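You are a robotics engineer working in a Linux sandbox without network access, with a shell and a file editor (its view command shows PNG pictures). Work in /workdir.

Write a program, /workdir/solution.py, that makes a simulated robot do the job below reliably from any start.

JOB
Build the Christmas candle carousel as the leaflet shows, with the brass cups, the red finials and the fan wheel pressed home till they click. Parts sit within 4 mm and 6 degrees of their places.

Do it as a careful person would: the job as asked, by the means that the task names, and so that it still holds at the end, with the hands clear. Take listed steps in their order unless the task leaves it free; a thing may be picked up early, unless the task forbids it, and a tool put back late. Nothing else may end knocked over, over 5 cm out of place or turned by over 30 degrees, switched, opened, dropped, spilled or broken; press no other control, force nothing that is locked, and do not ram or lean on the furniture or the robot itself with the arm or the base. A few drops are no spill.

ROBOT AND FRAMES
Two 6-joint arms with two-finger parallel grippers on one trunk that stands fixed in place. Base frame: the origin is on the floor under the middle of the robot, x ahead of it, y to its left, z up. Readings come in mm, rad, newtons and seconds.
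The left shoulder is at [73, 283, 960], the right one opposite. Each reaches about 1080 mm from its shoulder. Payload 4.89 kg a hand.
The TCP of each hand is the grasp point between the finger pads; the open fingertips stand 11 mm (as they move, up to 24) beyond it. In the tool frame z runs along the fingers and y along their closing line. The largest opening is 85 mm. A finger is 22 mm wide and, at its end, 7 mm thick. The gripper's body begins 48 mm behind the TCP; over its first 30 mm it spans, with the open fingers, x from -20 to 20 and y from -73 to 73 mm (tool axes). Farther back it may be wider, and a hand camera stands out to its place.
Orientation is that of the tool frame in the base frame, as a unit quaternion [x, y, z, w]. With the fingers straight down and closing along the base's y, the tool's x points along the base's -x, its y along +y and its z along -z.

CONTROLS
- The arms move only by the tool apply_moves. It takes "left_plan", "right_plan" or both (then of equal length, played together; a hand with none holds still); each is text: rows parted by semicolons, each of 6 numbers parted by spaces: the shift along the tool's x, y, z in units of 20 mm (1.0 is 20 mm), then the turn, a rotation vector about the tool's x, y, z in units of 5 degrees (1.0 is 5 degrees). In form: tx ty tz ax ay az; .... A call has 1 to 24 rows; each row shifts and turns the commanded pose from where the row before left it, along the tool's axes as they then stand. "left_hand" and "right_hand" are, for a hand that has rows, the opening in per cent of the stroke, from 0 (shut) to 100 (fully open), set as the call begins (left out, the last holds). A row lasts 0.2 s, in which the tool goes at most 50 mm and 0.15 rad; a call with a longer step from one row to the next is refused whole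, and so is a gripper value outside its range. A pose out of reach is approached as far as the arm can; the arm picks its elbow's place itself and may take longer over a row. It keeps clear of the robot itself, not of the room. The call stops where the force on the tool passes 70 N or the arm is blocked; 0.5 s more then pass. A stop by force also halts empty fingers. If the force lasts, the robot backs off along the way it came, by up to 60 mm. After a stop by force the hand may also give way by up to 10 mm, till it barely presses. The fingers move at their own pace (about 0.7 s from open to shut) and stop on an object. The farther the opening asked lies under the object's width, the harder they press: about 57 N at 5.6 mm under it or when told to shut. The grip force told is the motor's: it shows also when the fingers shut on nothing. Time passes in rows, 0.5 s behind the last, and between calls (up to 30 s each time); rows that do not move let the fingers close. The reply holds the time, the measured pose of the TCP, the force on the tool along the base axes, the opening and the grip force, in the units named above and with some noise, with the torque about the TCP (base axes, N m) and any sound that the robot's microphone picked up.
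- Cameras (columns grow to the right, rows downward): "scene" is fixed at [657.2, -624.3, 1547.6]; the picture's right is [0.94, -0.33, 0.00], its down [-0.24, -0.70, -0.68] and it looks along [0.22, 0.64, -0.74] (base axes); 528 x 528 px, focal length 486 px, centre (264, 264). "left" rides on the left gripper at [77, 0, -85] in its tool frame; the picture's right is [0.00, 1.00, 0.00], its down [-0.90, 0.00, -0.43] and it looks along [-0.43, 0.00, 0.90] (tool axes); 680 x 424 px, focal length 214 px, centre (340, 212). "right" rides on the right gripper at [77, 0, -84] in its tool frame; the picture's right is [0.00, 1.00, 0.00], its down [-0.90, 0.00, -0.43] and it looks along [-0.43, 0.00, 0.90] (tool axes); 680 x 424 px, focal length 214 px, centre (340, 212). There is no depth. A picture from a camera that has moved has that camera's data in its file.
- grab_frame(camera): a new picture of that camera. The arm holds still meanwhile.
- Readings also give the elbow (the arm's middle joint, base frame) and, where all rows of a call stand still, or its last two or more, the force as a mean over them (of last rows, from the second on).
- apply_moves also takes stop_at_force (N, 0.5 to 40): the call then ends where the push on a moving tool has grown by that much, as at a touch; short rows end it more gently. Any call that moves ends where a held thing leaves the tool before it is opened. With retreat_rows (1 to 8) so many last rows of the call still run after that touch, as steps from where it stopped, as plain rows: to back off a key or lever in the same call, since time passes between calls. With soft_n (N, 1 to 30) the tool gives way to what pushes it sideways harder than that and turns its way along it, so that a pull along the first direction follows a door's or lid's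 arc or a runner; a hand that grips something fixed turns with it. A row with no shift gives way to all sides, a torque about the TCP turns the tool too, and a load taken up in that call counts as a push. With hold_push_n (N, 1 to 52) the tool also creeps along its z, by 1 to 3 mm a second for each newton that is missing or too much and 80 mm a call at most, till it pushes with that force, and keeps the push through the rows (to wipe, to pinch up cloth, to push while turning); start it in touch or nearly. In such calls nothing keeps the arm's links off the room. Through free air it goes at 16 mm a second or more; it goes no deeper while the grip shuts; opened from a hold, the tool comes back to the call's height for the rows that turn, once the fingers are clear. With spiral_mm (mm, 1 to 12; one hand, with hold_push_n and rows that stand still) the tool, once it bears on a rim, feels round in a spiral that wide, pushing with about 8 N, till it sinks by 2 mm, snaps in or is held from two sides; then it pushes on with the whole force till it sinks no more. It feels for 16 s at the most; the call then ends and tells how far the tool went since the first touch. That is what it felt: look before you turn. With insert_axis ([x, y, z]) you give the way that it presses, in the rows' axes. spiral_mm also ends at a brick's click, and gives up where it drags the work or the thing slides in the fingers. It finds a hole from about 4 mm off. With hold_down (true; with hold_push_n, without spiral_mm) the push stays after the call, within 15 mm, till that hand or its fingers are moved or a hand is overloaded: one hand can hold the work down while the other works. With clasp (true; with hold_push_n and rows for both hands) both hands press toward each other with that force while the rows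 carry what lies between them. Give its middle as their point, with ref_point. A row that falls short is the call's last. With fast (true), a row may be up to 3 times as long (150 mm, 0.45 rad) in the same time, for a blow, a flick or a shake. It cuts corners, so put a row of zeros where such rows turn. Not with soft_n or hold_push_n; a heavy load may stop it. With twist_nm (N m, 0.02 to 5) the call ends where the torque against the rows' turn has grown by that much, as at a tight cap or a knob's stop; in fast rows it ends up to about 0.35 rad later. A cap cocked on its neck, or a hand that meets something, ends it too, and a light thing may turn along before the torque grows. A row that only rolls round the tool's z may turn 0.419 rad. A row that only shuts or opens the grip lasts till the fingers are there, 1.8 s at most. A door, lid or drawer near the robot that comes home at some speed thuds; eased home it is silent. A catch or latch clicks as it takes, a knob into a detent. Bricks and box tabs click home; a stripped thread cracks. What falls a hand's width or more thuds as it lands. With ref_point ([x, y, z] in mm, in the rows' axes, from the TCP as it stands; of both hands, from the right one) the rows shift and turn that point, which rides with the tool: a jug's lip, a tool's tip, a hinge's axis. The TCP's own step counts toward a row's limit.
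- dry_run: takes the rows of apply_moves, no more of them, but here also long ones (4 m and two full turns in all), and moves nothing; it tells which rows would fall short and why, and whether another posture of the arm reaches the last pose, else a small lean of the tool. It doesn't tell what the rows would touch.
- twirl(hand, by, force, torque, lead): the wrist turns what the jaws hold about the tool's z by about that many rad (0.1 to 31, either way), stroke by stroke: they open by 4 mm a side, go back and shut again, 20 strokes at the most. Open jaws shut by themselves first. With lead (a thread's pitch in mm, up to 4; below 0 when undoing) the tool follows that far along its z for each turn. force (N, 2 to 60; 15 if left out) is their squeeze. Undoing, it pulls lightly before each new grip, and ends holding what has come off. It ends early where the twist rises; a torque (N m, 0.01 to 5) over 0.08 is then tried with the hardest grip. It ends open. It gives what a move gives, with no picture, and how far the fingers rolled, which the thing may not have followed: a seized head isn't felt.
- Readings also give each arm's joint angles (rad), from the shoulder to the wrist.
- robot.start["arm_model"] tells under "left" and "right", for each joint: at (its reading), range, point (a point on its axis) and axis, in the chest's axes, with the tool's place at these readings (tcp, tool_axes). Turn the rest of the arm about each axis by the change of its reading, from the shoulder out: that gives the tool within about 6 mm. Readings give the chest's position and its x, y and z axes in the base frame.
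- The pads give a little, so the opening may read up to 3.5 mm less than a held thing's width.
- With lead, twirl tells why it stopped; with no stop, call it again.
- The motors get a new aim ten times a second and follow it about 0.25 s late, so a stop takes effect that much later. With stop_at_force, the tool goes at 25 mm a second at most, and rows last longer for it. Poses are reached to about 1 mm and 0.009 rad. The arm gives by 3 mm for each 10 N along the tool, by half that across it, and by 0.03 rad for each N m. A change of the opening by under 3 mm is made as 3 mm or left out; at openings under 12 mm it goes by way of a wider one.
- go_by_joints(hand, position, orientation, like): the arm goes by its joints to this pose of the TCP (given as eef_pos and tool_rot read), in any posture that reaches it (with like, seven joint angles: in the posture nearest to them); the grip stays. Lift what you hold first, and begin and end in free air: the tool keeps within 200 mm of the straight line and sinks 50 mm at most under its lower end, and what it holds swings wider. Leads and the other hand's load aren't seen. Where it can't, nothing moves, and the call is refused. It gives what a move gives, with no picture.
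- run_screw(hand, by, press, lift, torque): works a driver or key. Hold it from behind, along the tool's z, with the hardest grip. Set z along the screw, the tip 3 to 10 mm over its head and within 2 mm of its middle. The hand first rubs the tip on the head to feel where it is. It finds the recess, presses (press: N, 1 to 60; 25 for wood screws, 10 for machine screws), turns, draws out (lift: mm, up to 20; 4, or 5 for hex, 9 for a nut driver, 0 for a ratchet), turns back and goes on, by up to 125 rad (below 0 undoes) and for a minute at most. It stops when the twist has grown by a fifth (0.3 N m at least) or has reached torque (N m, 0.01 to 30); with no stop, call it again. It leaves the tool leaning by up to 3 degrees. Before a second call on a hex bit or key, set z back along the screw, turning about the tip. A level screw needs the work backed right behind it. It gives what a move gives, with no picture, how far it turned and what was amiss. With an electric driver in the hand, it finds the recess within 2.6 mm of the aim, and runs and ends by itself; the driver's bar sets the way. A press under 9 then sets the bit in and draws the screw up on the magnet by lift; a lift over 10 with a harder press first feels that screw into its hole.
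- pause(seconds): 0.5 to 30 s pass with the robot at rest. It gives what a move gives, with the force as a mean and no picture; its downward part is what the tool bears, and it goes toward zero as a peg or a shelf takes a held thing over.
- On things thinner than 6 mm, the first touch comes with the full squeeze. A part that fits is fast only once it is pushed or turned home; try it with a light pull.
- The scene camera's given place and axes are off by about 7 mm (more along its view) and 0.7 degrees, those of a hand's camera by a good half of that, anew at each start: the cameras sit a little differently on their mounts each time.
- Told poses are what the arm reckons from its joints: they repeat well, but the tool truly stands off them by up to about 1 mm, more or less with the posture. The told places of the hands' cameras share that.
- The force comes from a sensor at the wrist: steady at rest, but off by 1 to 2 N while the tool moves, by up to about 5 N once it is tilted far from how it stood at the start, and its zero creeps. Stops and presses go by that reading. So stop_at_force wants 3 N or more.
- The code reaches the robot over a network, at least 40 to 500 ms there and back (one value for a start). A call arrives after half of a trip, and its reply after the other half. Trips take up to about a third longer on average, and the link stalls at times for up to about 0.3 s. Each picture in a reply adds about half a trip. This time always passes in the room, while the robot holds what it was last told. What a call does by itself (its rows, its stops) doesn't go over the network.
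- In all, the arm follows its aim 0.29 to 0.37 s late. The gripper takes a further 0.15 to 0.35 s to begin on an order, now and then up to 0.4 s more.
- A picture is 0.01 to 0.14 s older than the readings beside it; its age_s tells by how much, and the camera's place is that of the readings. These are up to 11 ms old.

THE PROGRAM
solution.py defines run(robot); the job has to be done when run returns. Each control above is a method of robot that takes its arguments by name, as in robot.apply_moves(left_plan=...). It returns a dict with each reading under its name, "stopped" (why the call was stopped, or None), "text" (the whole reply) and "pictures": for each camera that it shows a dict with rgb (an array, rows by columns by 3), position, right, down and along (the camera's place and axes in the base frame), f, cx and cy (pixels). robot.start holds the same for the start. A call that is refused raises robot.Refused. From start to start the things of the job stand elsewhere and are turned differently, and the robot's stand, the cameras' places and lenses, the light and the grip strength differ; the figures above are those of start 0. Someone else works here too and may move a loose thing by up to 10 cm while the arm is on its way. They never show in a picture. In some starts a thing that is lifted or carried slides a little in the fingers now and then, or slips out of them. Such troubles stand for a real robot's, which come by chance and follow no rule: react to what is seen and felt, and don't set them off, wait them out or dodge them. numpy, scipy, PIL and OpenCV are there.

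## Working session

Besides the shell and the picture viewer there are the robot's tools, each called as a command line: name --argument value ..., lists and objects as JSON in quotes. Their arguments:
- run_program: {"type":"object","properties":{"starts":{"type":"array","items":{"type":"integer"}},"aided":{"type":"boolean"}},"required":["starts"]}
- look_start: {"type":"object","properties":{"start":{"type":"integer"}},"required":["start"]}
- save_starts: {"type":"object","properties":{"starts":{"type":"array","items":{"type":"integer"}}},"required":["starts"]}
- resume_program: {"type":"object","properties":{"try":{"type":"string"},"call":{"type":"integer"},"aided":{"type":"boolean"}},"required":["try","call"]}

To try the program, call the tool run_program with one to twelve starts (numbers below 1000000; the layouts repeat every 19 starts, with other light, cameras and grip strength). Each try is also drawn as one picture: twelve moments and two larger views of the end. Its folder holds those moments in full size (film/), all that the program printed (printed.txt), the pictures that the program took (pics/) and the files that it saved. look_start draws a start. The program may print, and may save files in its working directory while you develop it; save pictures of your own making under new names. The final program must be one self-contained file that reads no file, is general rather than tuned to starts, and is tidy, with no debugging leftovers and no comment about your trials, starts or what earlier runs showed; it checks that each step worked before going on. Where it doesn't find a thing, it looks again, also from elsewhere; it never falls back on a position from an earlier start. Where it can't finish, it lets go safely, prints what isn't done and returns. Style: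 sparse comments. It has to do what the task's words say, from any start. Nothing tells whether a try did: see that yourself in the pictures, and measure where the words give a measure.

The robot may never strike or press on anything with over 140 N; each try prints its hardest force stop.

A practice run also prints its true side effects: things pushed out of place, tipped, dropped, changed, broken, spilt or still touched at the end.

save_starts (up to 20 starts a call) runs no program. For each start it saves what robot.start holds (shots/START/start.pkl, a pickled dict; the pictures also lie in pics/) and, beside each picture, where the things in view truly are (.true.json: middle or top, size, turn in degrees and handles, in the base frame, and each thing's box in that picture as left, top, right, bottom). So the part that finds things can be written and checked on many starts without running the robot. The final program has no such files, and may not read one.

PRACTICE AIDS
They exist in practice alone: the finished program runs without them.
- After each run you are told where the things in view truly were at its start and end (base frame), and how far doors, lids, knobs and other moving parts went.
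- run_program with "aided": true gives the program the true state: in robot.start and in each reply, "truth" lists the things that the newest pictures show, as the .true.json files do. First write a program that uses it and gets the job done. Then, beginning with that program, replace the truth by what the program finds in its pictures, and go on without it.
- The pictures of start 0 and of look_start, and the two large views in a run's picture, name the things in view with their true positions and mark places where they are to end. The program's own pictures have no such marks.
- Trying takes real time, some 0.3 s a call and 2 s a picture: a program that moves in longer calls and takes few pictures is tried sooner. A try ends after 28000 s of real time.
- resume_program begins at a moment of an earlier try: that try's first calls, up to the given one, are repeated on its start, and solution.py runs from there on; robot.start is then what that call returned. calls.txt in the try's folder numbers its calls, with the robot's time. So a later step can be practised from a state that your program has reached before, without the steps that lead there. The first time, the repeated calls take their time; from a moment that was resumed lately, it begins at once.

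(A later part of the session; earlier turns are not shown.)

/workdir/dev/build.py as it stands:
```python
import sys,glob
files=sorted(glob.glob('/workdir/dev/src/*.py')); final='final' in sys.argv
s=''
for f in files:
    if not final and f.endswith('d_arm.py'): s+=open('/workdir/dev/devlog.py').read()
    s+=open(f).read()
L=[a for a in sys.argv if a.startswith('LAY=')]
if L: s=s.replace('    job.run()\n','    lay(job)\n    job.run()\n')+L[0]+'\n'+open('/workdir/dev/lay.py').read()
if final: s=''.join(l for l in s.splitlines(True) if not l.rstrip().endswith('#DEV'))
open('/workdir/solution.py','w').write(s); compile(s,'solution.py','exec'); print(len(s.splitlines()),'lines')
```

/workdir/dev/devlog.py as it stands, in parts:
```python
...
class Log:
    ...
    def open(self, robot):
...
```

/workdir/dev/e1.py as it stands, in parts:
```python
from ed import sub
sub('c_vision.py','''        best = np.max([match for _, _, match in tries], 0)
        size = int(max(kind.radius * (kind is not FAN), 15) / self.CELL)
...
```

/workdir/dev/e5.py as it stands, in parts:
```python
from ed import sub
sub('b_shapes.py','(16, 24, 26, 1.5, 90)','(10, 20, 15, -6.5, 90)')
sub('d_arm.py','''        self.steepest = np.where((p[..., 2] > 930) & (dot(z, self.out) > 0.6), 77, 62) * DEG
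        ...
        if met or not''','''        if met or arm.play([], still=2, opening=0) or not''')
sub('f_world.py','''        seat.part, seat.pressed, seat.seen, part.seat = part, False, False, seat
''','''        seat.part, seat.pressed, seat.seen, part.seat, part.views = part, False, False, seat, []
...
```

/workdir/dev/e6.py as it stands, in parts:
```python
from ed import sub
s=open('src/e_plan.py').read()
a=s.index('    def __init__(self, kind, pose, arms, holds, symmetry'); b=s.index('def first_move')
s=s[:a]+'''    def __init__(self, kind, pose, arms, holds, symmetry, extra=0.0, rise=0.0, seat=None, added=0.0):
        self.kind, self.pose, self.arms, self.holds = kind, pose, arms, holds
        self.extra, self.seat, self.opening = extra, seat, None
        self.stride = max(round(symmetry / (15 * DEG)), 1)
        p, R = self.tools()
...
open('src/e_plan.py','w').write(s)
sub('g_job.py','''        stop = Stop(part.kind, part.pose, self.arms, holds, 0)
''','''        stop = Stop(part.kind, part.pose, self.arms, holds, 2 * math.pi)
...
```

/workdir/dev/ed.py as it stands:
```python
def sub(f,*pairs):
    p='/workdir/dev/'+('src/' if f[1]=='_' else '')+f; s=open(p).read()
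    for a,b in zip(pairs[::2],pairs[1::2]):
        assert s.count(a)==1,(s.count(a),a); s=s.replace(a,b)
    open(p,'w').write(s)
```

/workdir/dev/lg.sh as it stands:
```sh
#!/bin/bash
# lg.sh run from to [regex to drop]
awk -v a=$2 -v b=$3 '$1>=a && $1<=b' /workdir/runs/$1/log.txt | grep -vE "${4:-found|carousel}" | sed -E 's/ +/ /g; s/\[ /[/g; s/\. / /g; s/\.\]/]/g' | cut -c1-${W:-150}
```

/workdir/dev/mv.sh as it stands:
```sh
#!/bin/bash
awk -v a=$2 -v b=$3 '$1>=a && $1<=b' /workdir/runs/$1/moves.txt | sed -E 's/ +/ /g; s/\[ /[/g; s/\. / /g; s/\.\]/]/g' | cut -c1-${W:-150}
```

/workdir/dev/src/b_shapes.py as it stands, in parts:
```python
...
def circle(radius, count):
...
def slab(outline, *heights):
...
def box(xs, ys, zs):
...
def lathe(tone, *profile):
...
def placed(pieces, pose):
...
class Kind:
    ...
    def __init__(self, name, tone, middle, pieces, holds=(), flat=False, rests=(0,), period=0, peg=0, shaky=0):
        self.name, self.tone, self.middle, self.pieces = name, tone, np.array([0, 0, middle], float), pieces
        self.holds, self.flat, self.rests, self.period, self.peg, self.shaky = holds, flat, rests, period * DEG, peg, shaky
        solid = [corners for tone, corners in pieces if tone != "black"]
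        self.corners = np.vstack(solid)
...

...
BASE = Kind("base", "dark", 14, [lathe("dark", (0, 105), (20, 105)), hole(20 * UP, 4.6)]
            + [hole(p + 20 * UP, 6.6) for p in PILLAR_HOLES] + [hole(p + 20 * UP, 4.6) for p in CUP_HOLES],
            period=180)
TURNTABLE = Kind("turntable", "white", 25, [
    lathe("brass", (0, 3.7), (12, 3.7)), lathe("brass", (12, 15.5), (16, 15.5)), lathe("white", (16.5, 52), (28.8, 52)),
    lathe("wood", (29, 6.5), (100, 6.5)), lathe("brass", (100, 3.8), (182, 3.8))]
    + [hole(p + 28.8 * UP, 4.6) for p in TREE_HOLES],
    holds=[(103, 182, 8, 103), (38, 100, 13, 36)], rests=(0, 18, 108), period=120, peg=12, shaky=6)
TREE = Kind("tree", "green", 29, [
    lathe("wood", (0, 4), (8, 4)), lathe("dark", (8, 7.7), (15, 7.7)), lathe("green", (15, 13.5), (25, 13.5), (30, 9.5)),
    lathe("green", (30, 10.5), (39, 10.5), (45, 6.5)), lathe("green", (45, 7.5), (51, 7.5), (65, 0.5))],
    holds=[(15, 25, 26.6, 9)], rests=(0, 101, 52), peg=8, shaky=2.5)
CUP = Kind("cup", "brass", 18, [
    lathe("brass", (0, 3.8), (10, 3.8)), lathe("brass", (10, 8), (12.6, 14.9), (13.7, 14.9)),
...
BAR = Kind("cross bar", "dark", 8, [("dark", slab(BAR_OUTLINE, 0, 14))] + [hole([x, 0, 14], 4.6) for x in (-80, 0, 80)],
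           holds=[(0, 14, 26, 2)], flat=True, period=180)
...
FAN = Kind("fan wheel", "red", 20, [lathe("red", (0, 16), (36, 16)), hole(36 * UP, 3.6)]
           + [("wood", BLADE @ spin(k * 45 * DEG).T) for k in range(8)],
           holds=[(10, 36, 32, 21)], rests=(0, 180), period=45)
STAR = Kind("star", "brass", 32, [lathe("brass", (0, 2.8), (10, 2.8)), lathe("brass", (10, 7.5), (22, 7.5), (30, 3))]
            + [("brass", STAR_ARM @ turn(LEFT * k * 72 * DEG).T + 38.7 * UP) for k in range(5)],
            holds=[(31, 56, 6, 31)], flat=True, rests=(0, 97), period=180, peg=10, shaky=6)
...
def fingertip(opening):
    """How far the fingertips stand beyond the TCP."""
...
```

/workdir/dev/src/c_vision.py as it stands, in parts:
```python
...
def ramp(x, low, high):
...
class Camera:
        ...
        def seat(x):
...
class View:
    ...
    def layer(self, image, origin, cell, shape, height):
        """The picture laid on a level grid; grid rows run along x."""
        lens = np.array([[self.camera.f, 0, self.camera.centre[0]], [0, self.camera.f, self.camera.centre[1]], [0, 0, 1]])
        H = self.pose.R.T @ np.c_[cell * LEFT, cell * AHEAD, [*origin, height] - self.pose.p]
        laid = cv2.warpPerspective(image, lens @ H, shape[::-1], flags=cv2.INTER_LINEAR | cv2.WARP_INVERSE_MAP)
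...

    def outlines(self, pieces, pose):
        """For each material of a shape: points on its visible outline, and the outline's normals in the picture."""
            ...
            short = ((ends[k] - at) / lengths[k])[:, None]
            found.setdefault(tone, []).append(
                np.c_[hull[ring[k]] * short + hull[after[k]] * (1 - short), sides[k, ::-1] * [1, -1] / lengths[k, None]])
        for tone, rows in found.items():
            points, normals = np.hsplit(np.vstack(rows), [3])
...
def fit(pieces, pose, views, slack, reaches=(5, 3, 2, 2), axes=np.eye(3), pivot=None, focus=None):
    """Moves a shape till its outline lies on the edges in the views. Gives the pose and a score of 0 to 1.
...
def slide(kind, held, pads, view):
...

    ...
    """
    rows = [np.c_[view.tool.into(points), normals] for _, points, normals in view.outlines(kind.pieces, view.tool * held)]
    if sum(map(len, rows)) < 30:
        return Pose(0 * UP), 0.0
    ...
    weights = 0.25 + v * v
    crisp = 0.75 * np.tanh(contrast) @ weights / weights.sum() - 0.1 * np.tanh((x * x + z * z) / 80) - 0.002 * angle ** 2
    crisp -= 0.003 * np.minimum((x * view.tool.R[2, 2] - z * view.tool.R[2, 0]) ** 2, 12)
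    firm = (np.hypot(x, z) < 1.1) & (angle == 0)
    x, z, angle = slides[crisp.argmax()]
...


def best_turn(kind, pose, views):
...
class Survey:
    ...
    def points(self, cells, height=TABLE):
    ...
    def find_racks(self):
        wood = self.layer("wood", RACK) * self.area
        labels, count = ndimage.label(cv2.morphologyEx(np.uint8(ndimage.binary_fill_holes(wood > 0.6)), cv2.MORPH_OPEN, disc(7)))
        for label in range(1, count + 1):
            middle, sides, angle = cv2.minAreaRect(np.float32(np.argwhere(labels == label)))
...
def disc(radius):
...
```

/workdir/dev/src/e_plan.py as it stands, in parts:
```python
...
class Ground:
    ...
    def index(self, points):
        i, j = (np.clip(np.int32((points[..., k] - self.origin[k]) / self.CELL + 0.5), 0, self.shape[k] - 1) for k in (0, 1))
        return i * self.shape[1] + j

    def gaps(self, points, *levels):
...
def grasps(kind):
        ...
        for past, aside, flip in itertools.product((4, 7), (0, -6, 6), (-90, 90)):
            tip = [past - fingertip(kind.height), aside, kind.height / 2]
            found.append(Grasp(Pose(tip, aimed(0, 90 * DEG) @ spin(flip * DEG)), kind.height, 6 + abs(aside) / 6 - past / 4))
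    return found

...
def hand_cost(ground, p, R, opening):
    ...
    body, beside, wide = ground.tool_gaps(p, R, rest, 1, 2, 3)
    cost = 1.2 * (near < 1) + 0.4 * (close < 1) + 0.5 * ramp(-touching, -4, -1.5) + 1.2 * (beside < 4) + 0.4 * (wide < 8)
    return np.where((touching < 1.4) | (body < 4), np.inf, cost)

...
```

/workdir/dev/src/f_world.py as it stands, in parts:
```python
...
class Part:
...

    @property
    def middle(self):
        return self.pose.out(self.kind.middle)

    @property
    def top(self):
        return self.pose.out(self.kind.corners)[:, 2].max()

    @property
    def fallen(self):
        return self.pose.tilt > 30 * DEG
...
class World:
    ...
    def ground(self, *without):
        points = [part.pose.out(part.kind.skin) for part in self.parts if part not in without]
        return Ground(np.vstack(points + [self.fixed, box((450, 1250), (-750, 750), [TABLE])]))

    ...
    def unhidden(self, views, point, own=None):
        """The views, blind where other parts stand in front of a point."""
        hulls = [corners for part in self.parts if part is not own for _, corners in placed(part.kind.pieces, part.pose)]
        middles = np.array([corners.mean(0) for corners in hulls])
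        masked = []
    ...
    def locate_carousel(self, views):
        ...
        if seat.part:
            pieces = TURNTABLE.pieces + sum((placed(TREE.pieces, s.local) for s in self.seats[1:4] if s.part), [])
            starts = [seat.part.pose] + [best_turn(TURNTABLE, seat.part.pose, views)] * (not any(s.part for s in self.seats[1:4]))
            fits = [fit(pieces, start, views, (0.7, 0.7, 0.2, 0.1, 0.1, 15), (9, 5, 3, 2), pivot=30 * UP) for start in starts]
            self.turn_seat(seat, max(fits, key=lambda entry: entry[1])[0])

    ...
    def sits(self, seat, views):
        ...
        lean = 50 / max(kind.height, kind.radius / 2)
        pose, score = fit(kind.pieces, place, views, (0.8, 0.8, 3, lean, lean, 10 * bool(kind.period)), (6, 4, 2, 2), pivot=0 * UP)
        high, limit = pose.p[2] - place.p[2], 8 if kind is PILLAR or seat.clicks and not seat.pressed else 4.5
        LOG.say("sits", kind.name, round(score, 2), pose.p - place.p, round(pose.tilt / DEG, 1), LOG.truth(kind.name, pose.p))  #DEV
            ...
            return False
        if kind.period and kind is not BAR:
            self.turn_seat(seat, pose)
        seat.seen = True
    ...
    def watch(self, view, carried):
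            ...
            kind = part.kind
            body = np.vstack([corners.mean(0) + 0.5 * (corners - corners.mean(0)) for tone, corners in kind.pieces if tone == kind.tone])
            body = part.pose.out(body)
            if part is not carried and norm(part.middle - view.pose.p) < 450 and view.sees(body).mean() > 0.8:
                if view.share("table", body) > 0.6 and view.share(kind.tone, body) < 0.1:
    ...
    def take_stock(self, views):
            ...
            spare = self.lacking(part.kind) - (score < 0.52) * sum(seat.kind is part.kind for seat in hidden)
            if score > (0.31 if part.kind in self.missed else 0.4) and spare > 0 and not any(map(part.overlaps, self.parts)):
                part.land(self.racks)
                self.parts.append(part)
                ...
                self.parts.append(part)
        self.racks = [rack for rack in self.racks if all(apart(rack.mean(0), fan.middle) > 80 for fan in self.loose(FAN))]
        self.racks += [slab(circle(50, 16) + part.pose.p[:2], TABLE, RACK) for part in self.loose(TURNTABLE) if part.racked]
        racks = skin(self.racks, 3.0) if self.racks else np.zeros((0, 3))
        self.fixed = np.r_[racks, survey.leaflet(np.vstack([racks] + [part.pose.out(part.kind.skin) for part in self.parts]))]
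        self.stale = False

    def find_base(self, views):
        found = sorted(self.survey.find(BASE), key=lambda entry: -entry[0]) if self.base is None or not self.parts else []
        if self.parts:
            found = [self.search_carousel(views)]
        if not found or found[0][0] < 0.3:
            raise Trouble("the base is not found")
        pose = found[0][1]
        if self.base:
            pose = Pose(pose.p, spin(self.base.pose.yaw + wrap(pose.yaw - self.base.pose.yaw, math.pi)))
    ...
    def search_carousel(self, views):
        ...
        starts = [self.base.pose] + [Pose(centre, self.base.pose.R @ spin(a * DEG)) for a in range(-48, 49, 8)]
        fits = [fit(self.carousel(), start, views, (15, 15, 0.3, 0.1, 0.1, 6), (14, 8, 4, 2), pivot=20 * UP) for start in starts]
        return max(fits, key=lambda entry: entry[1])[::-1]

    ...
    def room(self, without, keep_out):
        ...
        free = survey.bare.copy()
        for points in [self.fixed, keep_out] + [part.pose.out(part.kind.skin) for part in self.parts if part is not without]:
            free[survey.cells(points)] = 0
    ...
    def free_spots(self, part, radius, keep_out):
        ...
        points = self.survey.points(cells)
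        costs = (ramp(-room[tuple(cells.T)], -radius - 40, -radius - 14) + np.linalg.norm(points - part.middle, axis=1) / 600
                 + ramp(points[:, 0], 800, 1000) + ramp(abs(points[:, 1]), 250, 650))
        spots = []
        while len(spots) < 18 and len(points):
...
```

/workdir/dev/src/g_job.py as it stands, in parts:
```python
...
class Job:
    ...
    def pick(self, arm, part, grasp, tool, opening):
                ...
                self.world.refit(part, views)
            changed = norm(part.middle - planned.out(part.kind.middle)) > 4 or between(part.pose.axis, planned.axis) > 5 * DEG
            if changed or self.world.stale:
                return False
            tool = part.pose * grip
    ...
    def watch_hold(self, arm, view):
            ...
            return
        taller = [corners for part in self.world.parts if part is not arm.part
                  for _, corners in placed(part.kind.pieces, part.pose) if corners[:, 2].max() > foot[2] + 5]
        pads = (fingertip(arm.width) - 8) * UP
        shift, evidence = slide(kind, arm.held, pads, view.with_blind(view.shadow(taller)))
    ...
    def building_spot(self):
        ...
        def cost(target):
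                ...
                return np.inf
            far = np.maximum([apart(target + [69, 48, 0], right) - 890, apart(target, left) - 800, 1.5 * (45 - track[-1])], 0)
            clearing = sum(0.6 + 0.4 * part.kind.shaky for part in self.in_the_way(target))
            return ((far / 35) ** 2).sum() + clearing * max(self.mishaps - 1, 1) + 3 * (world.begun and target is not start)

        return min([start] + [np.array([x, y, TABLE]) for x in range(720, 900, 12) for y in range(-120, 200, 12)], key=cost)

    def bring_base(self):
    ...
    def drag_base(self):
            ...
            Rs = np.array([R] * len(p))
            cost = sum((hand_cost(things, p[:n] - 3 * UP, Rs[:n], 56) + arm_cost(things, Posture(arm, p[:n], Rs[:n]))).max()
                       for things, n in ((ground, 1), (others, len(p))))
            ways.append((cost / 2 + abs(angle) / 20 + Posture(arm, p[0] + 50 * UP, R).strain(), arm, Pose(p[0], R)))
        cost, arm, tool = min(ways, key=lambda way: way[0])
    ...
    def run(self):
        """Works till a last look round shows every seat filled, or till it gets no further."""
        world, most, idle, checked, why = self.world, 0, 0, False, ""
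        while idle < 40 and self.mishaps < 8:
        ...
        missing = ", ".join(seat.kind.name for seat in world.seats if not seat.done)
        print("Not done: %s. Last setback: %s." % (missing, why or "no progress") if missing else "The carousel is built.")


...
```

```bash
cd /workdir/dev; python3 - <<'E'
from ed import sub
sub('b_shapes.py',
'''        self.holds, self.flat, self.rests, self.period, self.peg, self.shaky = holds, flat, rests, period * DEG, peg, shaky
''','''        self.holds, self.flat, self.rests = holds, flat, rests
        self.period, self.peg, self.shaky = period * DEG, peg, shaky
''',
'''    lathe("wood", (0, 4), (8, 4)), lathe("dark", (8, 7.7), (15, 7.7)), lathe("green", (15, 13.5), (25, 13.5), (30, 9.5)),
    lathe("green", (30, 10.5), (39, 10.5), (45, 6.5)), lathe("green", (45, 7.5), (51, 7.5), (65, 0.5))],
''','''    lathe("wood", (0, 4), (8, 4)), lathe("dark", (8, 7.7), (15, 7.7)),
    lathe("green", (15, 13.5), (25, 13.5), (30, 9.5)), lathe("green", (30, 10.5), (39, 10.5), (45, 6.5)),
    lathe("green", (45, 7.5), (51, 7.5), (65, 0.5))],
''')
sub('c_vision.py',
'''        lens = np.array([[self.camera.f, 0, self.camera.centre[0]], [0, self.camera.f, self.camera.centre[1]], [0, 0, 1]])
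''','''        f, (cx, cy) = self.camera.f, self.camera.centre
        lens = np.array([[f, 0, cx], [0, f, cy], [0, 0, 1]])
''',
'''            found.setdefault(tone, []).append(
                np.c_[hull[ring[k]] * short + hull[after[k]] * (1 - short), sides[k, ::-1] * [1, -1] / lengths[k, None]])
''','''            points = hull[ring[k]] * short + hull[after[k]] * (1 - short)
            found.setdefault(tone, []).append(np.c_[points, sides[k, ::-1] * [1, -1] / lengths[k, None]])
''',
'''    rows = [np.c_[view.tool.into(points), normals] for _, points, normals in view.outlines(kind.pieces, view.tool * held)]
''','''    outlines = view.outlines(kind.pieces, view.tool * held)
    rows = [np.c_[view.tool.into(points), normals] for _, points, normals in outlines]
''',
'''    crisp = 0.75 * np.tanh(contrast) @ weights / weights.sum() - 0.1 * np.tanh((x * x + z * z) / 80) - 0.002 * angle ** 2
''','''    crisp = 0.75 * np.tanh(contrast) @ weights / weights.sum()
    crisp -= 0.1 * np.tanh((x * x + z * z) / 80) + 0.002 * angle ** 2
''',
'''        labels, count = ndimage.label(cv2.morphologyEx(np.uint8(ndimage.binary_fill_holes(wood > 0.6)), cv2.MORPH_OPEN, disc(7)))
''','''        filled = np.uint8(ndimage.binary_fill_holes(wood > 0.6))
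        labels, count = ndimage.label(cv2.morphologyEx(filled, cv2.MORPH_OPEN, disc(7)))
''')
sub('e_plan.py',
'''        i, j = (np.clip(np.int32((points[..., k] - self.origin[k]) / self.CELL + 0.5), 0, self.shape[k] - 1) for k in (0, 1))
''','''        i, j = (np.clip(np.int32((points[..., k] - self.origin[k]) / self.CELL + 0.5), 0, self.shape[k] - 1)
                for k in (0, 1))
''',
'''            tip = [past - fingertip(kind.height), aside, kind.height / 2]
            found.append(Grasp(Pose(tip, aimed(0, 90 * DEG) @ spin(flip * DEG)), kind.height, 6 + abs(aside) / 6 - past / 4))
''','''            place = [past - fingertip(kind.height), aside, kind.height / 2]
            end_to_end = Pose(place, aimed(0, 90 * DEG) @ spin(flip * DEG))
            found.append(Grasp(end_to_end, kind.height, 6 + abs(aside) / 6 - past / 4))
''',
'''    cost = 1.2 * (near < 1) + 0.4 * (close < 1) + 0.5 * ramp(-touching, -4, -1.5) + 1.2 * (beside < 4) + 0.4 * (wide < 8)
''','''    cost = 0.5 * ramp(-touching, -4, -1.5) + 1.2 * (near < 1) + 0.4 * (close < 1)
    cost += 1.2 * (beside < 4) + 0.4 * (wide < 8)
''')
sub('f_world.py',
'''        hulls = [corners for part in self.parts if part is not own for _, corners in placed(part.kind.pieces, part.pose)]
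''','''        hulls = [hull for part in self.parts if part is not own for hull in part.hulls]
''',
'''    @property
    def fallen(self):''','''    @property
    def hulls(self):
        return [self.pose.out(corners) for _, corners in self.kind.pieces]

    @property
    def skin(self):
        return self.pose.out(self.kind.skin)

    @property
    def fallen(self):''',
'''            pieces = TURNTABLE.pieces + sum((placed(TREE.pieces, s.local) for s in self.seats[1:4] if s.part), [])
            starts = [seat.part.pose] + [best_turn(TURNTABLE, seat.part.pose, views)] * (not any(s.part for s in self.seats[1:4]))
            fits = [fit(pieces, start, views, (0.7, 0.7, 0.2, 0.1, 0.1, 15), (9, 5, 3, 2), pivot=30 * UP) for start in starts]
''','''            trees = sum((placed(TREE.pieces, tree.local) for tree in self.seats if tree.kind is TREE and tree.part), [])
            starts = [seat.part.pose] + ([] if trees else [best_turn(TURNTABLE, seat.part.pose, views)])
            slack = 0.7, 0.7, 0.2, 0.1, 0.1, 15
            fits = [fit(TURNTABLE.pieces + trees, start, views, slack, (9, 5, 3, 2), pivot=30 * UP) for start in starts]
''',
'''        pose, score = fit(kind.pieces, place, views, (0.8, 0.8, 3, lean, lean, 10 * bool(kind.period)), (6, 4, 2, 2), pivot=0 * UP)
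''','''        slack = 0.8, 0.8, 3, lean, lean, 10 * bool(kind.period)
        pose, score = fit(kind.pieces, place, views, slack, (6, 4, 2, 2), pivot=0 * UP)
''',
'''            body = np.vstack([corners.mean(0) + 0.5 * (corners - corners.mean(0)) for tone, corners in kind.pieces if tone == kind.tone])
            body = part.pose.out(body)
''','''            cores = [(corners + corners.mean(0)) / 2 for tone, corners in kind.pieces if tone == kind.tone]
            body = part.pose.out(np.vstack(cores))
''',
'''            if score > (0.31 if part.kind in self.missed else 0.4) and spare > 0 and not any(map(part.overlaps, self.parts)):
''','''            likely = score > (0.31 if part.kind in self.missed else 0.4)
            if likely and spare > 0 and not any(map(part.overlaps, self.parts)):
''',
'''        self.racks = [rack for rack in self.racks if all(apart(rack.mean(0), fan.middle) > 80 for fan in self.loose(FAN))]
        self.racks += [slab(circle(50, 16) + part.pose.p[:2], TABLE, RACK) for part in self.loose(TURNTABLE) if part.racked]
        racks = skin(self.racks, 3.0) if self.racks else np.zeros((0, 3))
        self.fixed = np.r_[racks, survey.leaflet(np.vstack([racks] + [part.pose.out(part.kind.skin) for part in self.parts]))]
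        self.stale = False
''','''        self.note_fixtures()
        self.stale = False

    def note_fixtures(self):
        """The racks and the leaflet. The fan wheel's blades pass for a rack, and the turntable hides its own."""
        fans, stands = self.loose(FAN), [part.pose.p[:2] for part in self.loose(TURNTABLE) if part.racked]
        self.racks = [rack for rack in self.racks if all(apart(rack.mean(0), fan.middle) > 80 for fan in fans)]
        self.racks += [slab(circle(50, 16) + stand, TABLE, RACK) for stand in stands]
        racks = skin(self.racks, 3.0) if self.racks else np.zeros((0, 3))
        self.fixed = np.r_[racks, self.survey.leaflet(np.vstack([racks] + [part.skin for part in self.parts]))]
''',
'''        found = sorted(self.survey.find(BASE), key=lambda entry: -entry[0]) if self.base is None or not self.parts else []
        if self.parts:
            found = [self.search_carousel(views)]
        if not found or found[0][0] < 0.3:
            raise Trouble("the base is not found")
        pose = found[0][1]
''','''        found = [self.search_carousel(views)] if self.parts else self.survey.find(BASE)
        score, pose = max(found, key=lambda entry: entry[0], default=(0, None))
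        if score < 0.3:
            raise Trouble("the base is not found")
''',
'''        fits = [fit(self.carousel(), start, views, (15, 15, 0.3, 0.1, 0.1, 6), (14, 8, 4, 2), pivot=20 * UP) for start in starts]
''','''        pieces, slack = self.carousel(), (15, 15, 0.3, 0.1, 0.1, 6)
        fits = [fit(pieces, start, views, slack, (14, 8, 4, 2), pivot=20 * UP) for start in starts]
''',
'''[self.fixed, keep_out] + [part.pose.out(part.kind.skin) for part in self.parts if part is not without]:''','''[self.fixed, keep_out] + [part.skin for part in self.parts if part is not without]:''',
'''        points = [part.pose.out(part.kind.skin) for part in self.parts if part not in without]
''','''        points = [part.skin for part in self.parts if part not in without]
''',
'''        costs = (ramp(-room[tuple(cells.T)], -radius - 40, -radius - 14) + np.linalg.norm(points - part.middle, axis=1) / 600
                 + ramp(points[:, 0], 800, 1000) + ramp(abs(points[:, 1]), 250, 650))
''','''        costs = np.linalg.norm(points - part.middle, axis=1) / 600 + ramp(radius - room[tuple(cells.T)], -40, -14)
        costs += ramp(points[:, 0], 800, 1000) + ramp(abs(points[:, 1]), 250, 650)
''')
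sub('g_job.py',
'''            changed = norm(part.middle - planned.out(part.kind.middle)) > 4 or between(part.pose.axis, planned.axis) > 5 * DEG
            if changed or self.world.stale:
''','''            shifted = norm(part.middle - planned.out(part.kind.middle)) > 4
            if shifted or between(part.pose.axis, planned.axis) > 5 * DEG or self.world.stale:
''',
'''        taller = [corners for part in self.world.parts if part is not arm.part
                  for _, corners in placed(part.kind.pieces, part.pose) if corners[:, 2].max() > foot[2] + 5]
''','''        others = [hull for part in self.world.parts if part is not arm.part for hull in part.hulls]
        taller = [hull for hull in others if hull[:, 2].max() > foot[2] + 5]
''',
'''            far = np.maximum([apart(target + [69, 48, 0], right) - 890, apart(target, left) - 800, 1.5 * (45 - track[-1])], 0)
            clearing = sum(0.6 + 0.4 * part.kind.shaky for part in self.in_the_way(target))
            return ((far / 35) ** 2).sum() + clearing * max(self.mishaps - 1, 1) + 3 * (world.begun and target is not start)

        return min([start] + [np.array([x, y, TABLE]) for x in range(720, 900, 12) for y in range(-120, 200, 12)], key=cost)
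''','''            excess = apart(target + [69, 48, 0], right) - 890, apart(target, left) - 800, 1.5 * (45 - track[-1])
            clearing = sum(0.6 + 0.4 * part.kind.shaky for part in self.in_the_way(target)) * max(self.mishaps - 1, 1)
            return ((np.maximum(excess, 0) / 35) ** 2).sum() + clearing + 3 * (world.begun and target is not start)

        return min([start, *box(range(720, 900, 12), range(-120, 200, 12), [TABLE])], key=cost)
''',
'''            cost = sum((hand_cost(things, p[:n] - 3 * UP, Rs[:n], 56) + arm_cost(things, Posture(arm, p[:n], Rs[:n]))).max()
                       for things, n in ((ground, 1), (others, len(p))))
''','''            cost = sum(max(hand_cost(near, p[:n] - 3 * UP, Rs[:n], 56) + arm_cost(near, Posture(arm, p[:n], Rs[:n])))
                       for near, n in ((ground, 1), (others, len(p))))
''',
'''        print("Not done: %s. Last setback: %s." % (missing, why or "no progress") if missing else "The carousel is built.")
''','''        print("Not done: %s. Last setback: %s." % (missing, why) if missing else "The carousel is built.")
''',
'self.world, 0, 0, False, ""','self.world, 0, 0, False, "none"')
E
python3 build.py final; awk 'length>120 && !/#DEV$/{print FILENAME":"FNR": "$0}' src/*.py; cd /workdir; python3 - <<'E'
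import ast,re
s=open('solution.py').read(); t=ast.parse(s)
names=[n.name for n in ast.walk(t) if isinstance(n,(ast.FunctionDef,ast.ClassDef))]+[x.id for n in t.body if isinstance(n,ast.Assign) for x in ast.walk(n.targets[0]) if isinstance(x,ast.Name)]
names+=[x.attr for x in ast.walk(t) if isinstance(x,ast.Attribute) and isinstance(x.ctx,ast.Store)]
print([n for n in set(names) if len(re.findall(r'\b'+n+r'\b',s))<2])
for f in ast.walk(t):
    if isinstance(f,ast.FunctionDef):
        st={x.id for x in ast.walk(f) if isinstance(x,ast.Name) and isinstance(x.ctx,ast.Store)}|{a.arg for a in f.args.args}; ld={x.id for x in ast.walk(f) if isinstance(x,ast.Name) and isinstance(x.ctx,ast.Load)}
        if st-ld-{'_','self'}: print(f.name, st-ld-{'_','self'})
E
cd dev; python3 build.py; time python3 fake.py 3 2>&1 | tail -4 | cut -c1-200
```

```text
1877 lines
['__mul__']
1943 lines
The carousel is built.
3  parts 20 carries 24 bad 0 sim 626 cpu 31
real	0m32.835s
user	0m31.590s
sys	0m0.720s
```

run_program --starts '[100,101,102,103,104]'

```text
start 100: the program ran to its end; ended at 1150 s after 570 calls; force stops 0; side effects: none; picture: runs/021_start100/film.png
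truly, at the start (base frame, mm): carousel base middle [926.0, 159.0, 750.0], turned 99.0 degrees; turntable middle [1090.0, -139.0, 827.0], turned -124.0 degrees; fir tree middle [685.0, 558.0, 772.0], turned 154.0 degrees; fir tree middle [726.0, 186.0, 772.0], turned 27.0 degrees; fir tree middle [695.0, 99.0, 772.0], turned 102.0 degrees; pillar middle [768.0, 519.0, 821.0], turned -89.0 degrees; pillar middle [769.0, 459.0, 821.0], turned -89.0 degrees; cross bar middle [755.0, 146.0, 747.0], turned -89.0 degrees; candle middle [785.0, -62.0, 778.0], turned -86.0 degrees; candle middle [789.0, -123.0, 778.0], turned -86.0 degrees; candle middle [794.0, -185.0, 778.0], turned -86.0 degrees; candle middle [799.0, -247.0, 778.0], turned -86.0 degrees; star middle [921.0, 557.0, 770.0], turned 50.0 degrees; finial middle [701.0, 321.0, 750.0], turned -15.0 degrees; finial middle [912.0, -15.0, 750.0], turned -178.0 degrees; candle cup middle [804.0, -325.0, 754.0], turned 80.0 degrees
truly, at the end (base frame, mm): carousel base middle [767.0, 94.0, 750.0], turned 99.0 degrees; turntable middle [767.0, 94.0, 839.0], turned -79.0 degrees; fir tree middle [778.0, 128.0, 800.0], turned 98.0 degrees; fir tree middle [789.0, 68.0, 800.0], turned 100.0 degrees; fir tree middle [732.0, 88.0, 800.0], turned 102.0 degrees; pillar middle [780.0, 16.0, 821.0], turned -157.0 degrees; pillar middle [754.0, 174.0, 821.0], turned -110.0 degrees; cross bar middle [767.0, 95.0, 877.0], turned -81.0 degrees; candle middle [843.0, 58.0, 799.0], turned -31.0 degrees; candle middle [827.0, 153.0, 799.0], turned 134.0 degrees; candle middle [691.0, 131.0, 799.0], turned -99.0 degrees; candle middle [706.0, 36.0, 799.0], turned -58.0 degrees; star middle [767.0, 95.0, 970.0], turned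 -81.0 degrees; finial middle [754.0, 174.0, 898.0], turned 175.0 degrees; finial middle [780.0, 16.0, 898.0], turned -22.0 degrees; candle cup middle [842.0, 58.0, 765.0], turned 80.0 degrees
The carousel is built.
746 MB

start 101: the program ran to its end; ended at 1143 s after 587 calls; force stops 0; side effects: none; picture: runs/021_start101/film.png
truly, at the start (base frame, mm): carousel base middle [930.0, -31.0, 750.0], turned -92.0 degrees; turntable middle [934.0, -327.0, 827.0], turned 87.0 degrees; fir tree middle [678.0, 367.0, 772.0], turned 155.0 degrees; fir tree middle [752.0, 51.0, 772.0], turned 58.0 degrees; fir tree middle [821.0, 415.0, 772.0], turned 135.0 degrees; pillar middle [792.0, 302.0, 821.0], turned -88.0 degrees; pillar middle [794.0, 242.0, 821.0], turned -88.0 degrees; cross bar middle [770.0, 4.0, 747.0], turned -99.0 degrees; candle middle [787.0, -196.0, 778.0], turned -93.0 degrees; candle middle [784.0, -258.0, 778.0], turned -93.0 degrees; candle middle [780.0, -319.0, 778.0], turned -93.0 degrees; candle middle [776.0, -381.0, 778.0], turned -93.0 degrees; star middle [669.0, 167.0, 770.0], turned -63.0 degrees; finial middle [840.0, 484.0, 750.0], turned 30.0 degrees; finial middle [687.0, 94.0, 750.0], turned 133.0 degrees; candle cup middle [875.0, -181.0, 754.0], turned 51.0 degrees
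truly, at the end (base frame, mm): carousel base middle [762.0, 13.0, 750.0], turned -92.0 degrees; turntable middle [762.0, 13.0, 839.0], turned 29.0 degrees; fir tree middle [779.0, -18.0, 800.0], turned -161.0 degrees; fir tree middle [780.0, 43.0, 800.0], turned -53.0 degrees; fir tree middle [727.0, 14.0, 800.0], turned 111.0 degrees; pillar middle [765.0, 93.0, 821.0], turned -118.0 degrees; pillar middle [758.0, -67.0, 821.0], turned -76.0 degrees; cross bar middle [761.0, 13.0, 877.0], turned -92.0 degrees; candle middle [828.0, -38.0, 799.0], turned -109.0 degrees; candle middle [694.0, 64.0, 799.0], turned -119.0 degrees; candle middle [832.0, 58.0, 799.0], turned -87.0 degrees; candle middle [691.0, -33.0, 799.0], turned -77.0 degrees; star middle [762.0, 13.0, 970.0], turned -93.0 degrees; finial middle [765.0, 93.0, 898.0], turned 176.0 degrees; finial middle [758.0, -67.0, 898.0], turned -23.0 degrees; candle cup middle [828.0, -38.0, 765.0], turned 36.0 degrees
The carousel is built.
749 MB

start 102: the program ran to its end; ended at 1102 s after 606 calls; force stops 0; side effects: none; picture: runs/021_start102/film.png
truly, at the start (base frame, mm): carousel base middle [892.0, 168.0, 750.0], turned -88.0 degrees; turntable middle [1052.0, -134.0, 831.0], turned -11.0 degrees; fir tree middle [697.0, 571.0, 772.0], turned 135.0 degrees; fir tree middle [790.0, 527.0, 772.0], turned -102.0 degrees; fir tree middle [622.0, 36.0, 772.0], turned 28.0 degrees; pillar middle [750.0, 448.0, 821.0], turned -96.0 degrees; pillar middle [743.0, 388.0, 821.0], turned -96.0 degrees; cross bar middle [721.0, 148.0, 747.0], turned -90.0 degrees; candle middle [759.0, -57.0, 778.0], turned -90.0 degrees; candle middle [759.0, -119.0, 778.0], turned -90.0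 degrees; candle middle [759.0, -181.0, 778.0], turned -90.0 degrees; candle middle [759.0, -243.0, 778.0], turned -90.0 degrees; star middle [623.0, 455.0, 770.0], turned 121.0 degrees; finial middle [621.0, 385.0, 750.0], turned 18.0 degrees; finial middle [749.0, 4.0, 750.0], turned -108.0 degrees; candle cup middle [861.0, -235.0, 754.0], turned 155.0 degrees
truly, at the end (base frame, mm): carousel base middle [714.0, 144.0, 750.0], turned -87.0 degrees; turntable middle [714.0, 144.0, 839.0], turned 31.0 degrees; fir tree middle [731.0, 175.0, 800.0], turned -2.0 degrees; fir tree middle [679.0, 143.0, 800.0], turned -83.0 degrees; fir tree middle [732.0, 114.0, 800.0], turned 108.0 degrees; pillar middle [717.0, 64.0, 821.0], turned -162.0 degrees; pillar middle [709.0, 224.0, 821.0], turned -131.0 degrees; cross bar middle [714.0, 144.0, 877.0], turned -87.0 degrees; candle middle [780.0, 196.0, 799.0], turned -72.0 degrees; candle middle [785.0, 99.0, 799.0], turned -167.0 degrees; candle middle [642.0, 189.0, 799.0], turned -109.0 degrees; candle middle [647.0, 92.0, 799.0], turned -65.0 degrees; star middle [714.0, 144.0, 970.0], turned 93.0 degrees; finial middle [709.0, 224.0, 898.0], turned -174.0 degrees; finial middle [717.0, 64.0, 898.0], turned -5.0 degrees; candle cup middle [643.0, 189.0, 765.0], turned 131.0 degrees
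502 TROUBLE the fan wheel has shifted in the fingers
The carousel is built.
827 MB

start 103: the program ran to its end; ended at 1249 s after 632 calls; force stops 0; side effects: none; picture: runs/021_start103/film.png
truly, at the start (base frame, mm): carousel base middle [889.0, 18.0, 750.0], turned -91.0 degrees; turntable middle [886.0, -416.0, 831.0], turned 173.0 degrees; fir tree middle [613.0, 368.0, 772.0], turned -137.0 degrees; fir tree middle [671.0, 372.0, 772.0], turned 82.0 degrees; fir tree middle [797.0, 407.0, 772.0], turned -64.0 degrees; pillar middle [743.0, 325.0, 821.0], turned -90.0 degrees; pillar middle [743.0, 265.0, 821.0], turned -90.0 degrees; cross bar middle [709.0, 18.0, 747.0], turned -82.0 degrees; candle middle [759.0, -207.0, 778.0], turned -90.0 degrees; candle middle [759.0, -269.0, 778.0], turned -90.0 degrees; candle middle [759.0, -331.0, 778.0], turned -90.0 degrees; candle middle [759.0, -393.0, 778.0], turned -90.0 degrees; star middle [828.0, 179.0, 770.0], turned 67.0 degrees; finial middle [633.0, 284.0, 750.0], turned 118.0 degrees; finial middle [644.0, -187.0, 750.0], turned 10.0 degrees; candle cup middle [751.0, -134.0, 754.0], turned -114.0 degrees
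truly, at the end (base frame, mm): carousel base middle [715.0, 10.0, 750.0], turned -91.0 degrees; turntable middle [714.0, 10.0, 839.0], turned 148.0 degrees; fir tree middle [731.0, -20.0, 800.0], turned -84.0 degrees; fir tree middle [732.0, 40.0, 800.0], turned 58.0 degrees; fir tree middle [679.0, 12.0, 800.0], turned -62.0 degrees; pillar middle [715.0, 90.0, 821.0], turned -117.0 degrees; pillar middle [714.0, -70.0, 821.0], turned -71.0 degrees; cross bar middle [715.0, 10.0, 877.0], turned -91.0 degrees; candle middle [783.0, -39.0, 799.0], turned -103.0 degrees; candle middle [784.0, 58.0, 799.0], turned -96.0 degrees; candle middle [646.0, 59.0, 799.0], turned -102.0 degrees; candle middle [645.0, -38.0, 799.0], turned -66.0 degrees; star middle [714.0, 10.0, 970.0], turned 89.0 degrees; finial middle [715.0, 90.0, 898.0], turned -159.0 degrees; finial middle [714.0, -70.0, 898.0], turned -164.0 degrees; candle cup middle [646.0, 59.0, 765.0], turned -179.0 degrees
278 TROUBLE the cross bar slipped out
318 TROUBLE the cross bar slipped out
514 TROUBLE the fan wheel is not where it was
The carousel is built.
796 MB

start 104: the program ran to its end; ended at 1002 s after 504 calls; force stops 0; side effects: none; picture: runs/021_start104/film.png
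truly, at the start (base frame, mm): carousel base middle [877.0, 61.0, 750.0], turned -112.0 degrees; turntable middle [881.0, -291.0, 831.0], turned 161.0 degrees; fir tree middle [790.0, 443.0, 772.0], turned 112.0 degrees; fir tree middle [643.0, 364.0, 772.0], turned 64.0 degrees; fir tree middle [619.0, 200.0, 772.0], turned -123.0 degrees; pillar middle [743.0, 375.0, 821.0], turned -90.0 degrees; pillar middle [743.0, 315.0, 821.0], turned -90.0 degrees; cross bar middle [693.0, 53.0, 747.0], turned -84.0 degrees; candle middle [759.0, -157.0, 778.0], turned -90.0 degrees; candle middle [759.0, -219.0, 778.0], turned -90.0 degrees; candle middle [759.0, -281.0, 778.0], turned -90.0 degrees; candle middle [759.0, -343.0, 778.0], turned -90.0 degrees; star middle [859.0, 489.0, 770.0], turned 149.0 degrees; finial middle [635.0, -40.0, 750.0], turned -136.0 degrees; finial middle [874.0, -396.0, 750.0], turned -161.0 degrees; candle cup middle [819.0, -166.0, 754.0], turned 90.0 degrees
truly, at the end (base frame, mm): carousel base middle [731.0, 71.0, 750.0], turned -112.0 degrees; turntable middle [730.0, 71.0, 839.0], turned 126.0 degrees; fir tree middle [759.0, 92.0, 800.0], turned 17.0 degrees; fir tree middle [698.0, 85.0, 800.0], turned 40.0 degrees; fir tree middle [734.0, 36.0, 800.0], turned -84.0 degrees; pillar middle [701.0, -3.0, 821.0], turned 174.0 degrees; pillar middle [760.0, 145.0, 821.0], turned -96.0 degrees; cross bar middle [731.0, 71.0, 877.0], turned 68.0 degrees; candle middle [812.0, 90.0, 799.0], turned 62.0 degrees; candle middle [776.0, 0.0, 799.0], turned -135.0 degrees; candle middle [685.0, 142.0, 799.0], turned -123.0 degrees; candle middle [648.0, 52.0, 799.0], turned -96.0 degrees; star middle [730.0, 70.0, 970.0], turned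 -112.0 degrees; finial middle [760.0, 145.0, 898.0], turned -175.0 degrees; finial middle [701.0, -3.0, 898.0], turned -67.0 degrees; candle cup middle [649.0, 52.0, 765.0], turned 104.0 degrees
The carousel is built.
779 MB
```

```bash
cd /workdir/dev; python3 st.py '021*'; ./lg.sh 021_start102 490 545 'found|carousel|hole' | head -30; ./mv.sh 021_start102 497 506
```

```text
turntable tries {1: 5} xy 0.7 z [-1.6 -1.5 -0.8 -0.2  0.4] | sits [73 73 80] z [-1.4 -0.6  0.7] tilt 0.2
tree tries {1: 15} xy 0.6 z [-1.8 -1.1 -0.9 -0.6 -0.3] | sits [27 45 74] z [-3.4 -1.2  1.1] tilt 2.0
cup tries {1: 19, 6: 1} xy 0.6 z [1.  1.2 1.2 1.3 8.2] | sits [36 46 57] z [-2.7 -0.2  1.7] tilt 2.8
     {"'snap'": 20} F [21. 35. 48.] high [-3.9 -0.8  0.1]
pillar tries {1: 10} xy 0.7 z [-1.3 -0.2  0.1  0.2  0.7] | sits [59 62 74] z [-1.3  0.3  1.8] tilt 0.4
cross bar tries {1: 5} xy 0.5 z [-0.1  0.   0.2  0.5  0.8] | sits [59 61 69] z [-1.4 -0.5  0.2] tilt 1.6
finial tries {1: 10} xy 0.7 z [-0.9  1.1  1.4  1.4  1.6] | sits [32 39 76] z [-1.4 -0.2  0.8] tilt 1.3
     {"'snap'": 10} F [ 8. 24. 26.] high [-1.2 -0.1  0.3]
candle tries {1: 20} xy 0.7 z [-0.3  0.   0.2  0.3  0.6] | sits [42 50 59] z [-3.8 -1.3 -0.4] tilt 0.8
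fan wheel tries {1: 5} xy 0.7 z [2.  2.6 2.6 3.1 3.6] | sits [57 57 68] z [-0.9  0.1  1.3] tilt 1.2
     {"'snap'": 5} F [ 8. 23. 25.] high [1.2 1.6 3.5]
star tries {1: 5} xy 0.3 z [-0.2 -0.2 -0.1  0.2  0.3] | sits [44 44 62] z [-2.3 -0.6  1. ] tilt 0.9
492 79 touch candle [-0 0.3 0.3] F [0 -0.3 0.6]
495 79 sits candle 0.62 [-0.2 0.5 -2 ] 0.4 
495 80 cost fan wheel [[3]]
495 80 PLAN fan wheel t0 left lean 0 c0.8 [898 396 784] t0 r-23 s729 50 -> SEAT [714 144 959] t0 r0 s643 50
497 80 refit fan wheel 0.79 0.78 [897.3 395.6 756.3] 0 moved [-0.3 -0.1 -1.8] 
499 80 refit fan wheel 0.78 0.75 [897.2 395.5 756.1] 1 moved [-0 -0 -2.1] 
501 80 picked fan wheel left lean 0 w 31.7 err [0.7 -0 0.2]
502 80 TROUBLE the fan wheel has shifted in the fingers
534 84 sits turntable 0.73 [0.2 0.1 -0.3] 0.1 
534 84 sits tree 0.69 [-0.2 4.5 -0.6] 2.0 
534 84 sits tree 0.55 [-3.5 -1.8 -1 ] 1.0 
534 84 sits tree 0.68 [4.2 -1.5 -1.1] 1.3 
534 84 sits cup 0.49 [-0.4 -0.1 0.6] 0.6 
534 84 sits cup 0.45 [-0.2 0.4 1.1] 0.6 
534 84 sits cup 0.56 [0.6 0.4 0.8] 1.4 
534 85 sits cup 0.58 [0.3 -0 -0.3] 0.3 
534 85 sits pillar 0.69 [-0.1 -0.3 -0.8] 0.1 
534 85 sits pillar 0.69 [-0.2 -0.3 0.8] 0.2 
534 85 sits cross bar 0.72 [0 0.1 -1.4] 1.3 
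534 85 sits finial 0.7 [-0.1 -0.4 -1.3] 0.3 
534 85 sits finial 0.69 [-0.2 0.2 -0.5] 1.3 
534 85 sits candle 0.58 [-0.1 -0.1 -1.3] 0.2 
534 85 sits candle 0.56 [0.1 -0.4 -2.6] 0.4 
534 85 sits candle 0.5 [0.2 0.2 -2.3] 0.6 
534 85 sits candle 0.55 [-0.4 -0.5 -1.5] 0.0 
534 89 cost fan wheel [[3]]
534 89 PLAN fan wheel t0 left lean 0 c0.8 [895 398 784] t0 r-20 s727 50 -> SEAT [714 144 959] t0 r0 s644 50
539 89 refit fan wheel 0.8 0.78 [895.2 397.6 756.2] 0 moved [-0.2 -0.1 -1.8] 
541 89 refit fan wheel 0.79 0.75 [895.1 397.6 755.9] 1 moved [0 0 -2.1] 
543 89 picked fan wheel left lean 0 w 31.7 err [0.5 0 0.1]
498 921.7 l [896.8 395.2 801.7] e [-0.4 -0.3 -0.5] 0.3 F [-0.2 0.2 0.5] w 49.9 
500 923.3 l [897.5 396 784.6] e [0.4 0.7 0.1] 0.2 F [-0.2 0.4 0.4] w 49.9 {'stop_at_force': 6}
501 925.1 l [897.5 396.1 784.7] e [0 0.1 0.1] 0.0 F [-0.4 0.4 0.2] w 31.7 {'left_hand': 0.0}
502 926.8 l [897.4 396 810.2] e [-0.1 -0.1 0.5] 0.0 F [0 0.1 -0.3] w 19.7 stopped in row 4 (left hand): the held thing left the tool; the comman 
503 928.0 l [897.4 396 834.7] e [0 0 -0.5] 0.0 F [-0.4 -0.3 -0.5] w 0.0 
504 929.7 l [897.1 395.9 1000.3] e [-0.3 -0.1 0.3] 0.0 F [-0.6 0.2 -1.3] w 0.0 
505 932.6 l [624.9 464.3 999.6] e [0.2 0.5 -0.4] 0.2 F [-0.2 -0.5 0 ] w 85.2 {'left_hand': 100.0}
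```

View /workdir/runs/021_start102/film.png

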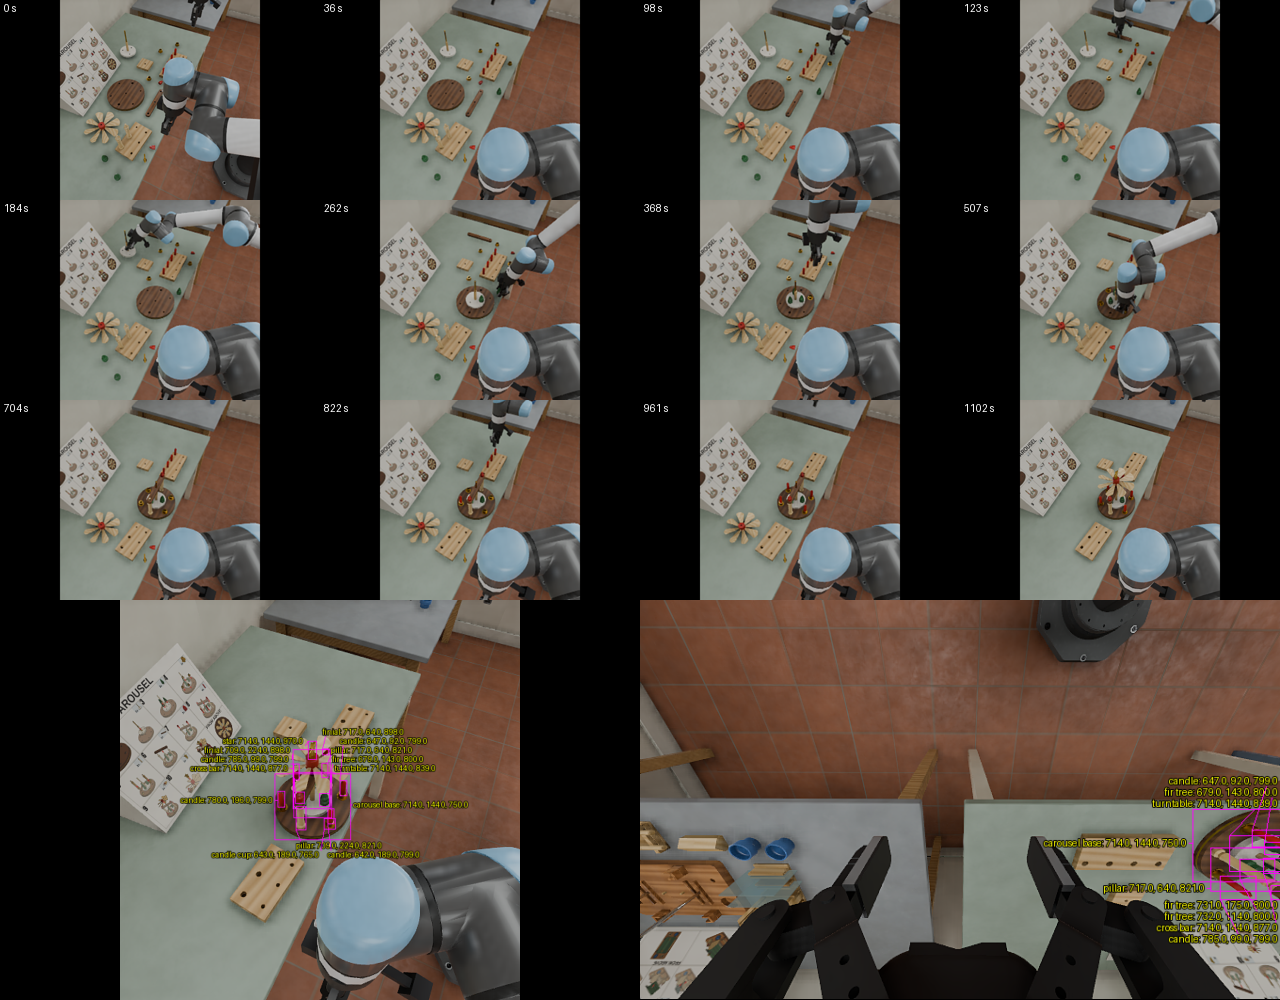

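```bash
cd /workdir/runs; grep -E "sits [a-z ]+ 0\.(2|3[0-5])" 021*/log.txt | cut -c1-120; f=$(for d in 021*; do c=$(grep -c "touch cup" $d/log.txt); [ $c -gt 5 ] && echo $d; done); echo $f; grep -E "cup|hole" $f/log.txt | grep -B5 -A22 -m1 -E "touch cup \[.* [5-9]\.?[0-9]? *\] F" | sed -E 's/ +/ /g' | cut -c1-140
```

```text
021_start102/log.txt:604 97 sits tree 0.27 [-3.3 -1.  -1.2] 0.9 
021_start102/log.txt:604 97 sits tree 0.35 [ 3.6 -0.1  0.5] 1.6 
021_start102/log.txt:604 97 sits finial 0.32 [-0.2  0.1  0.3] 0.7 
021_start102
233 51 refit cup 0.72 0.79 [ 861.5 -234.5 753.5] 0 moved [ 0.1 -0.4 -0.8] 
235 51 refit cup 0.73 0.8 [ 861.8 -234.6 753.3] 0 moved [ 0.3 -0.2 -1. ] 
237 51 picked cup right lean 0 w 20.9 err [ 0.1 0. -0.3]
241 51 held cup 0.000 [0. 0. 1.] 0 at [647.7 188.5 798.9] 
241 51 hole [-0.6 0.1 -0. ]
243 51 touch cup [0.7 0.2 8.2] F [-0.1 -0.8 0.9]
245 51 held cup 0.000 [0. 0. 1.] 0 at [644.5 190.5 796.7] 
245 51 hole [-0.3 0.4 -0. ]
249 51 touch cup [ 0.5 -0.1 7.9] F [ 0. -0.4 1.7]
251 51 held cup 0.001 [0. 0. 1.5] 0 at [644.6 190.3 796.7] 
251 51 hole [-0.3 0.2 -0. ]
253 51 touch cup [-0.6 1.2 8.5] F [ 0.4 0.6 -0.2]
255 51 held cup 0.004 [0. 0. 1.5] 0 at [643.3 190.2 797.5] 
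255 51 hole [-0.3 -0. -0. ]
257 51 touch cup [ 2. -0.3 9. ] F [-0.6 0. 2.2]
259 52 held cup 0.000 [0. 0. 1.] 0 at [646. 189. 798.2] 
259 52 hole [-0.5 0. -0. ]
262 52 touch cup [0.3 1.4 9.3] F [ 0.8 -0.9 1.1]
264 52 held cup 0.000 [0. 0. 1.] 0 at [644.3 191.9 798.1] 
264 52 hole [-0.2 0.1 -0. ]
267 52 touch cup [-0.3 -1.2 1.3] F [-0.3 0.7 2.4]
270 52 pressed cup 'snap' F [-5.8 -2.7 36.4] high -0.3
275 52 sits cup 0.77 [-0.8 -1.2 -0.1] 2.8 
288 54 hole [ 0.1 0.1 -0. ]
304 56 hole [-0.1 -0.1 -0. ]
357 65 hole [-0.5 -0.3 -0. ]
413 72 hole [-0.2 -0.3 -0. ]
433 75 hole [ 0. -0.2 -0. ]
```

```bash
cd /workdir/dev; python3 - <<'E'
from ed import sub
sub('f_world.py','        if kind.period and kind is not BAR:\n','        if kind in (FAN, STAR) or (kind is TURNTABLE and not seat.seen):\n')
E
python3 build.py
```

```text
1943 lines
```

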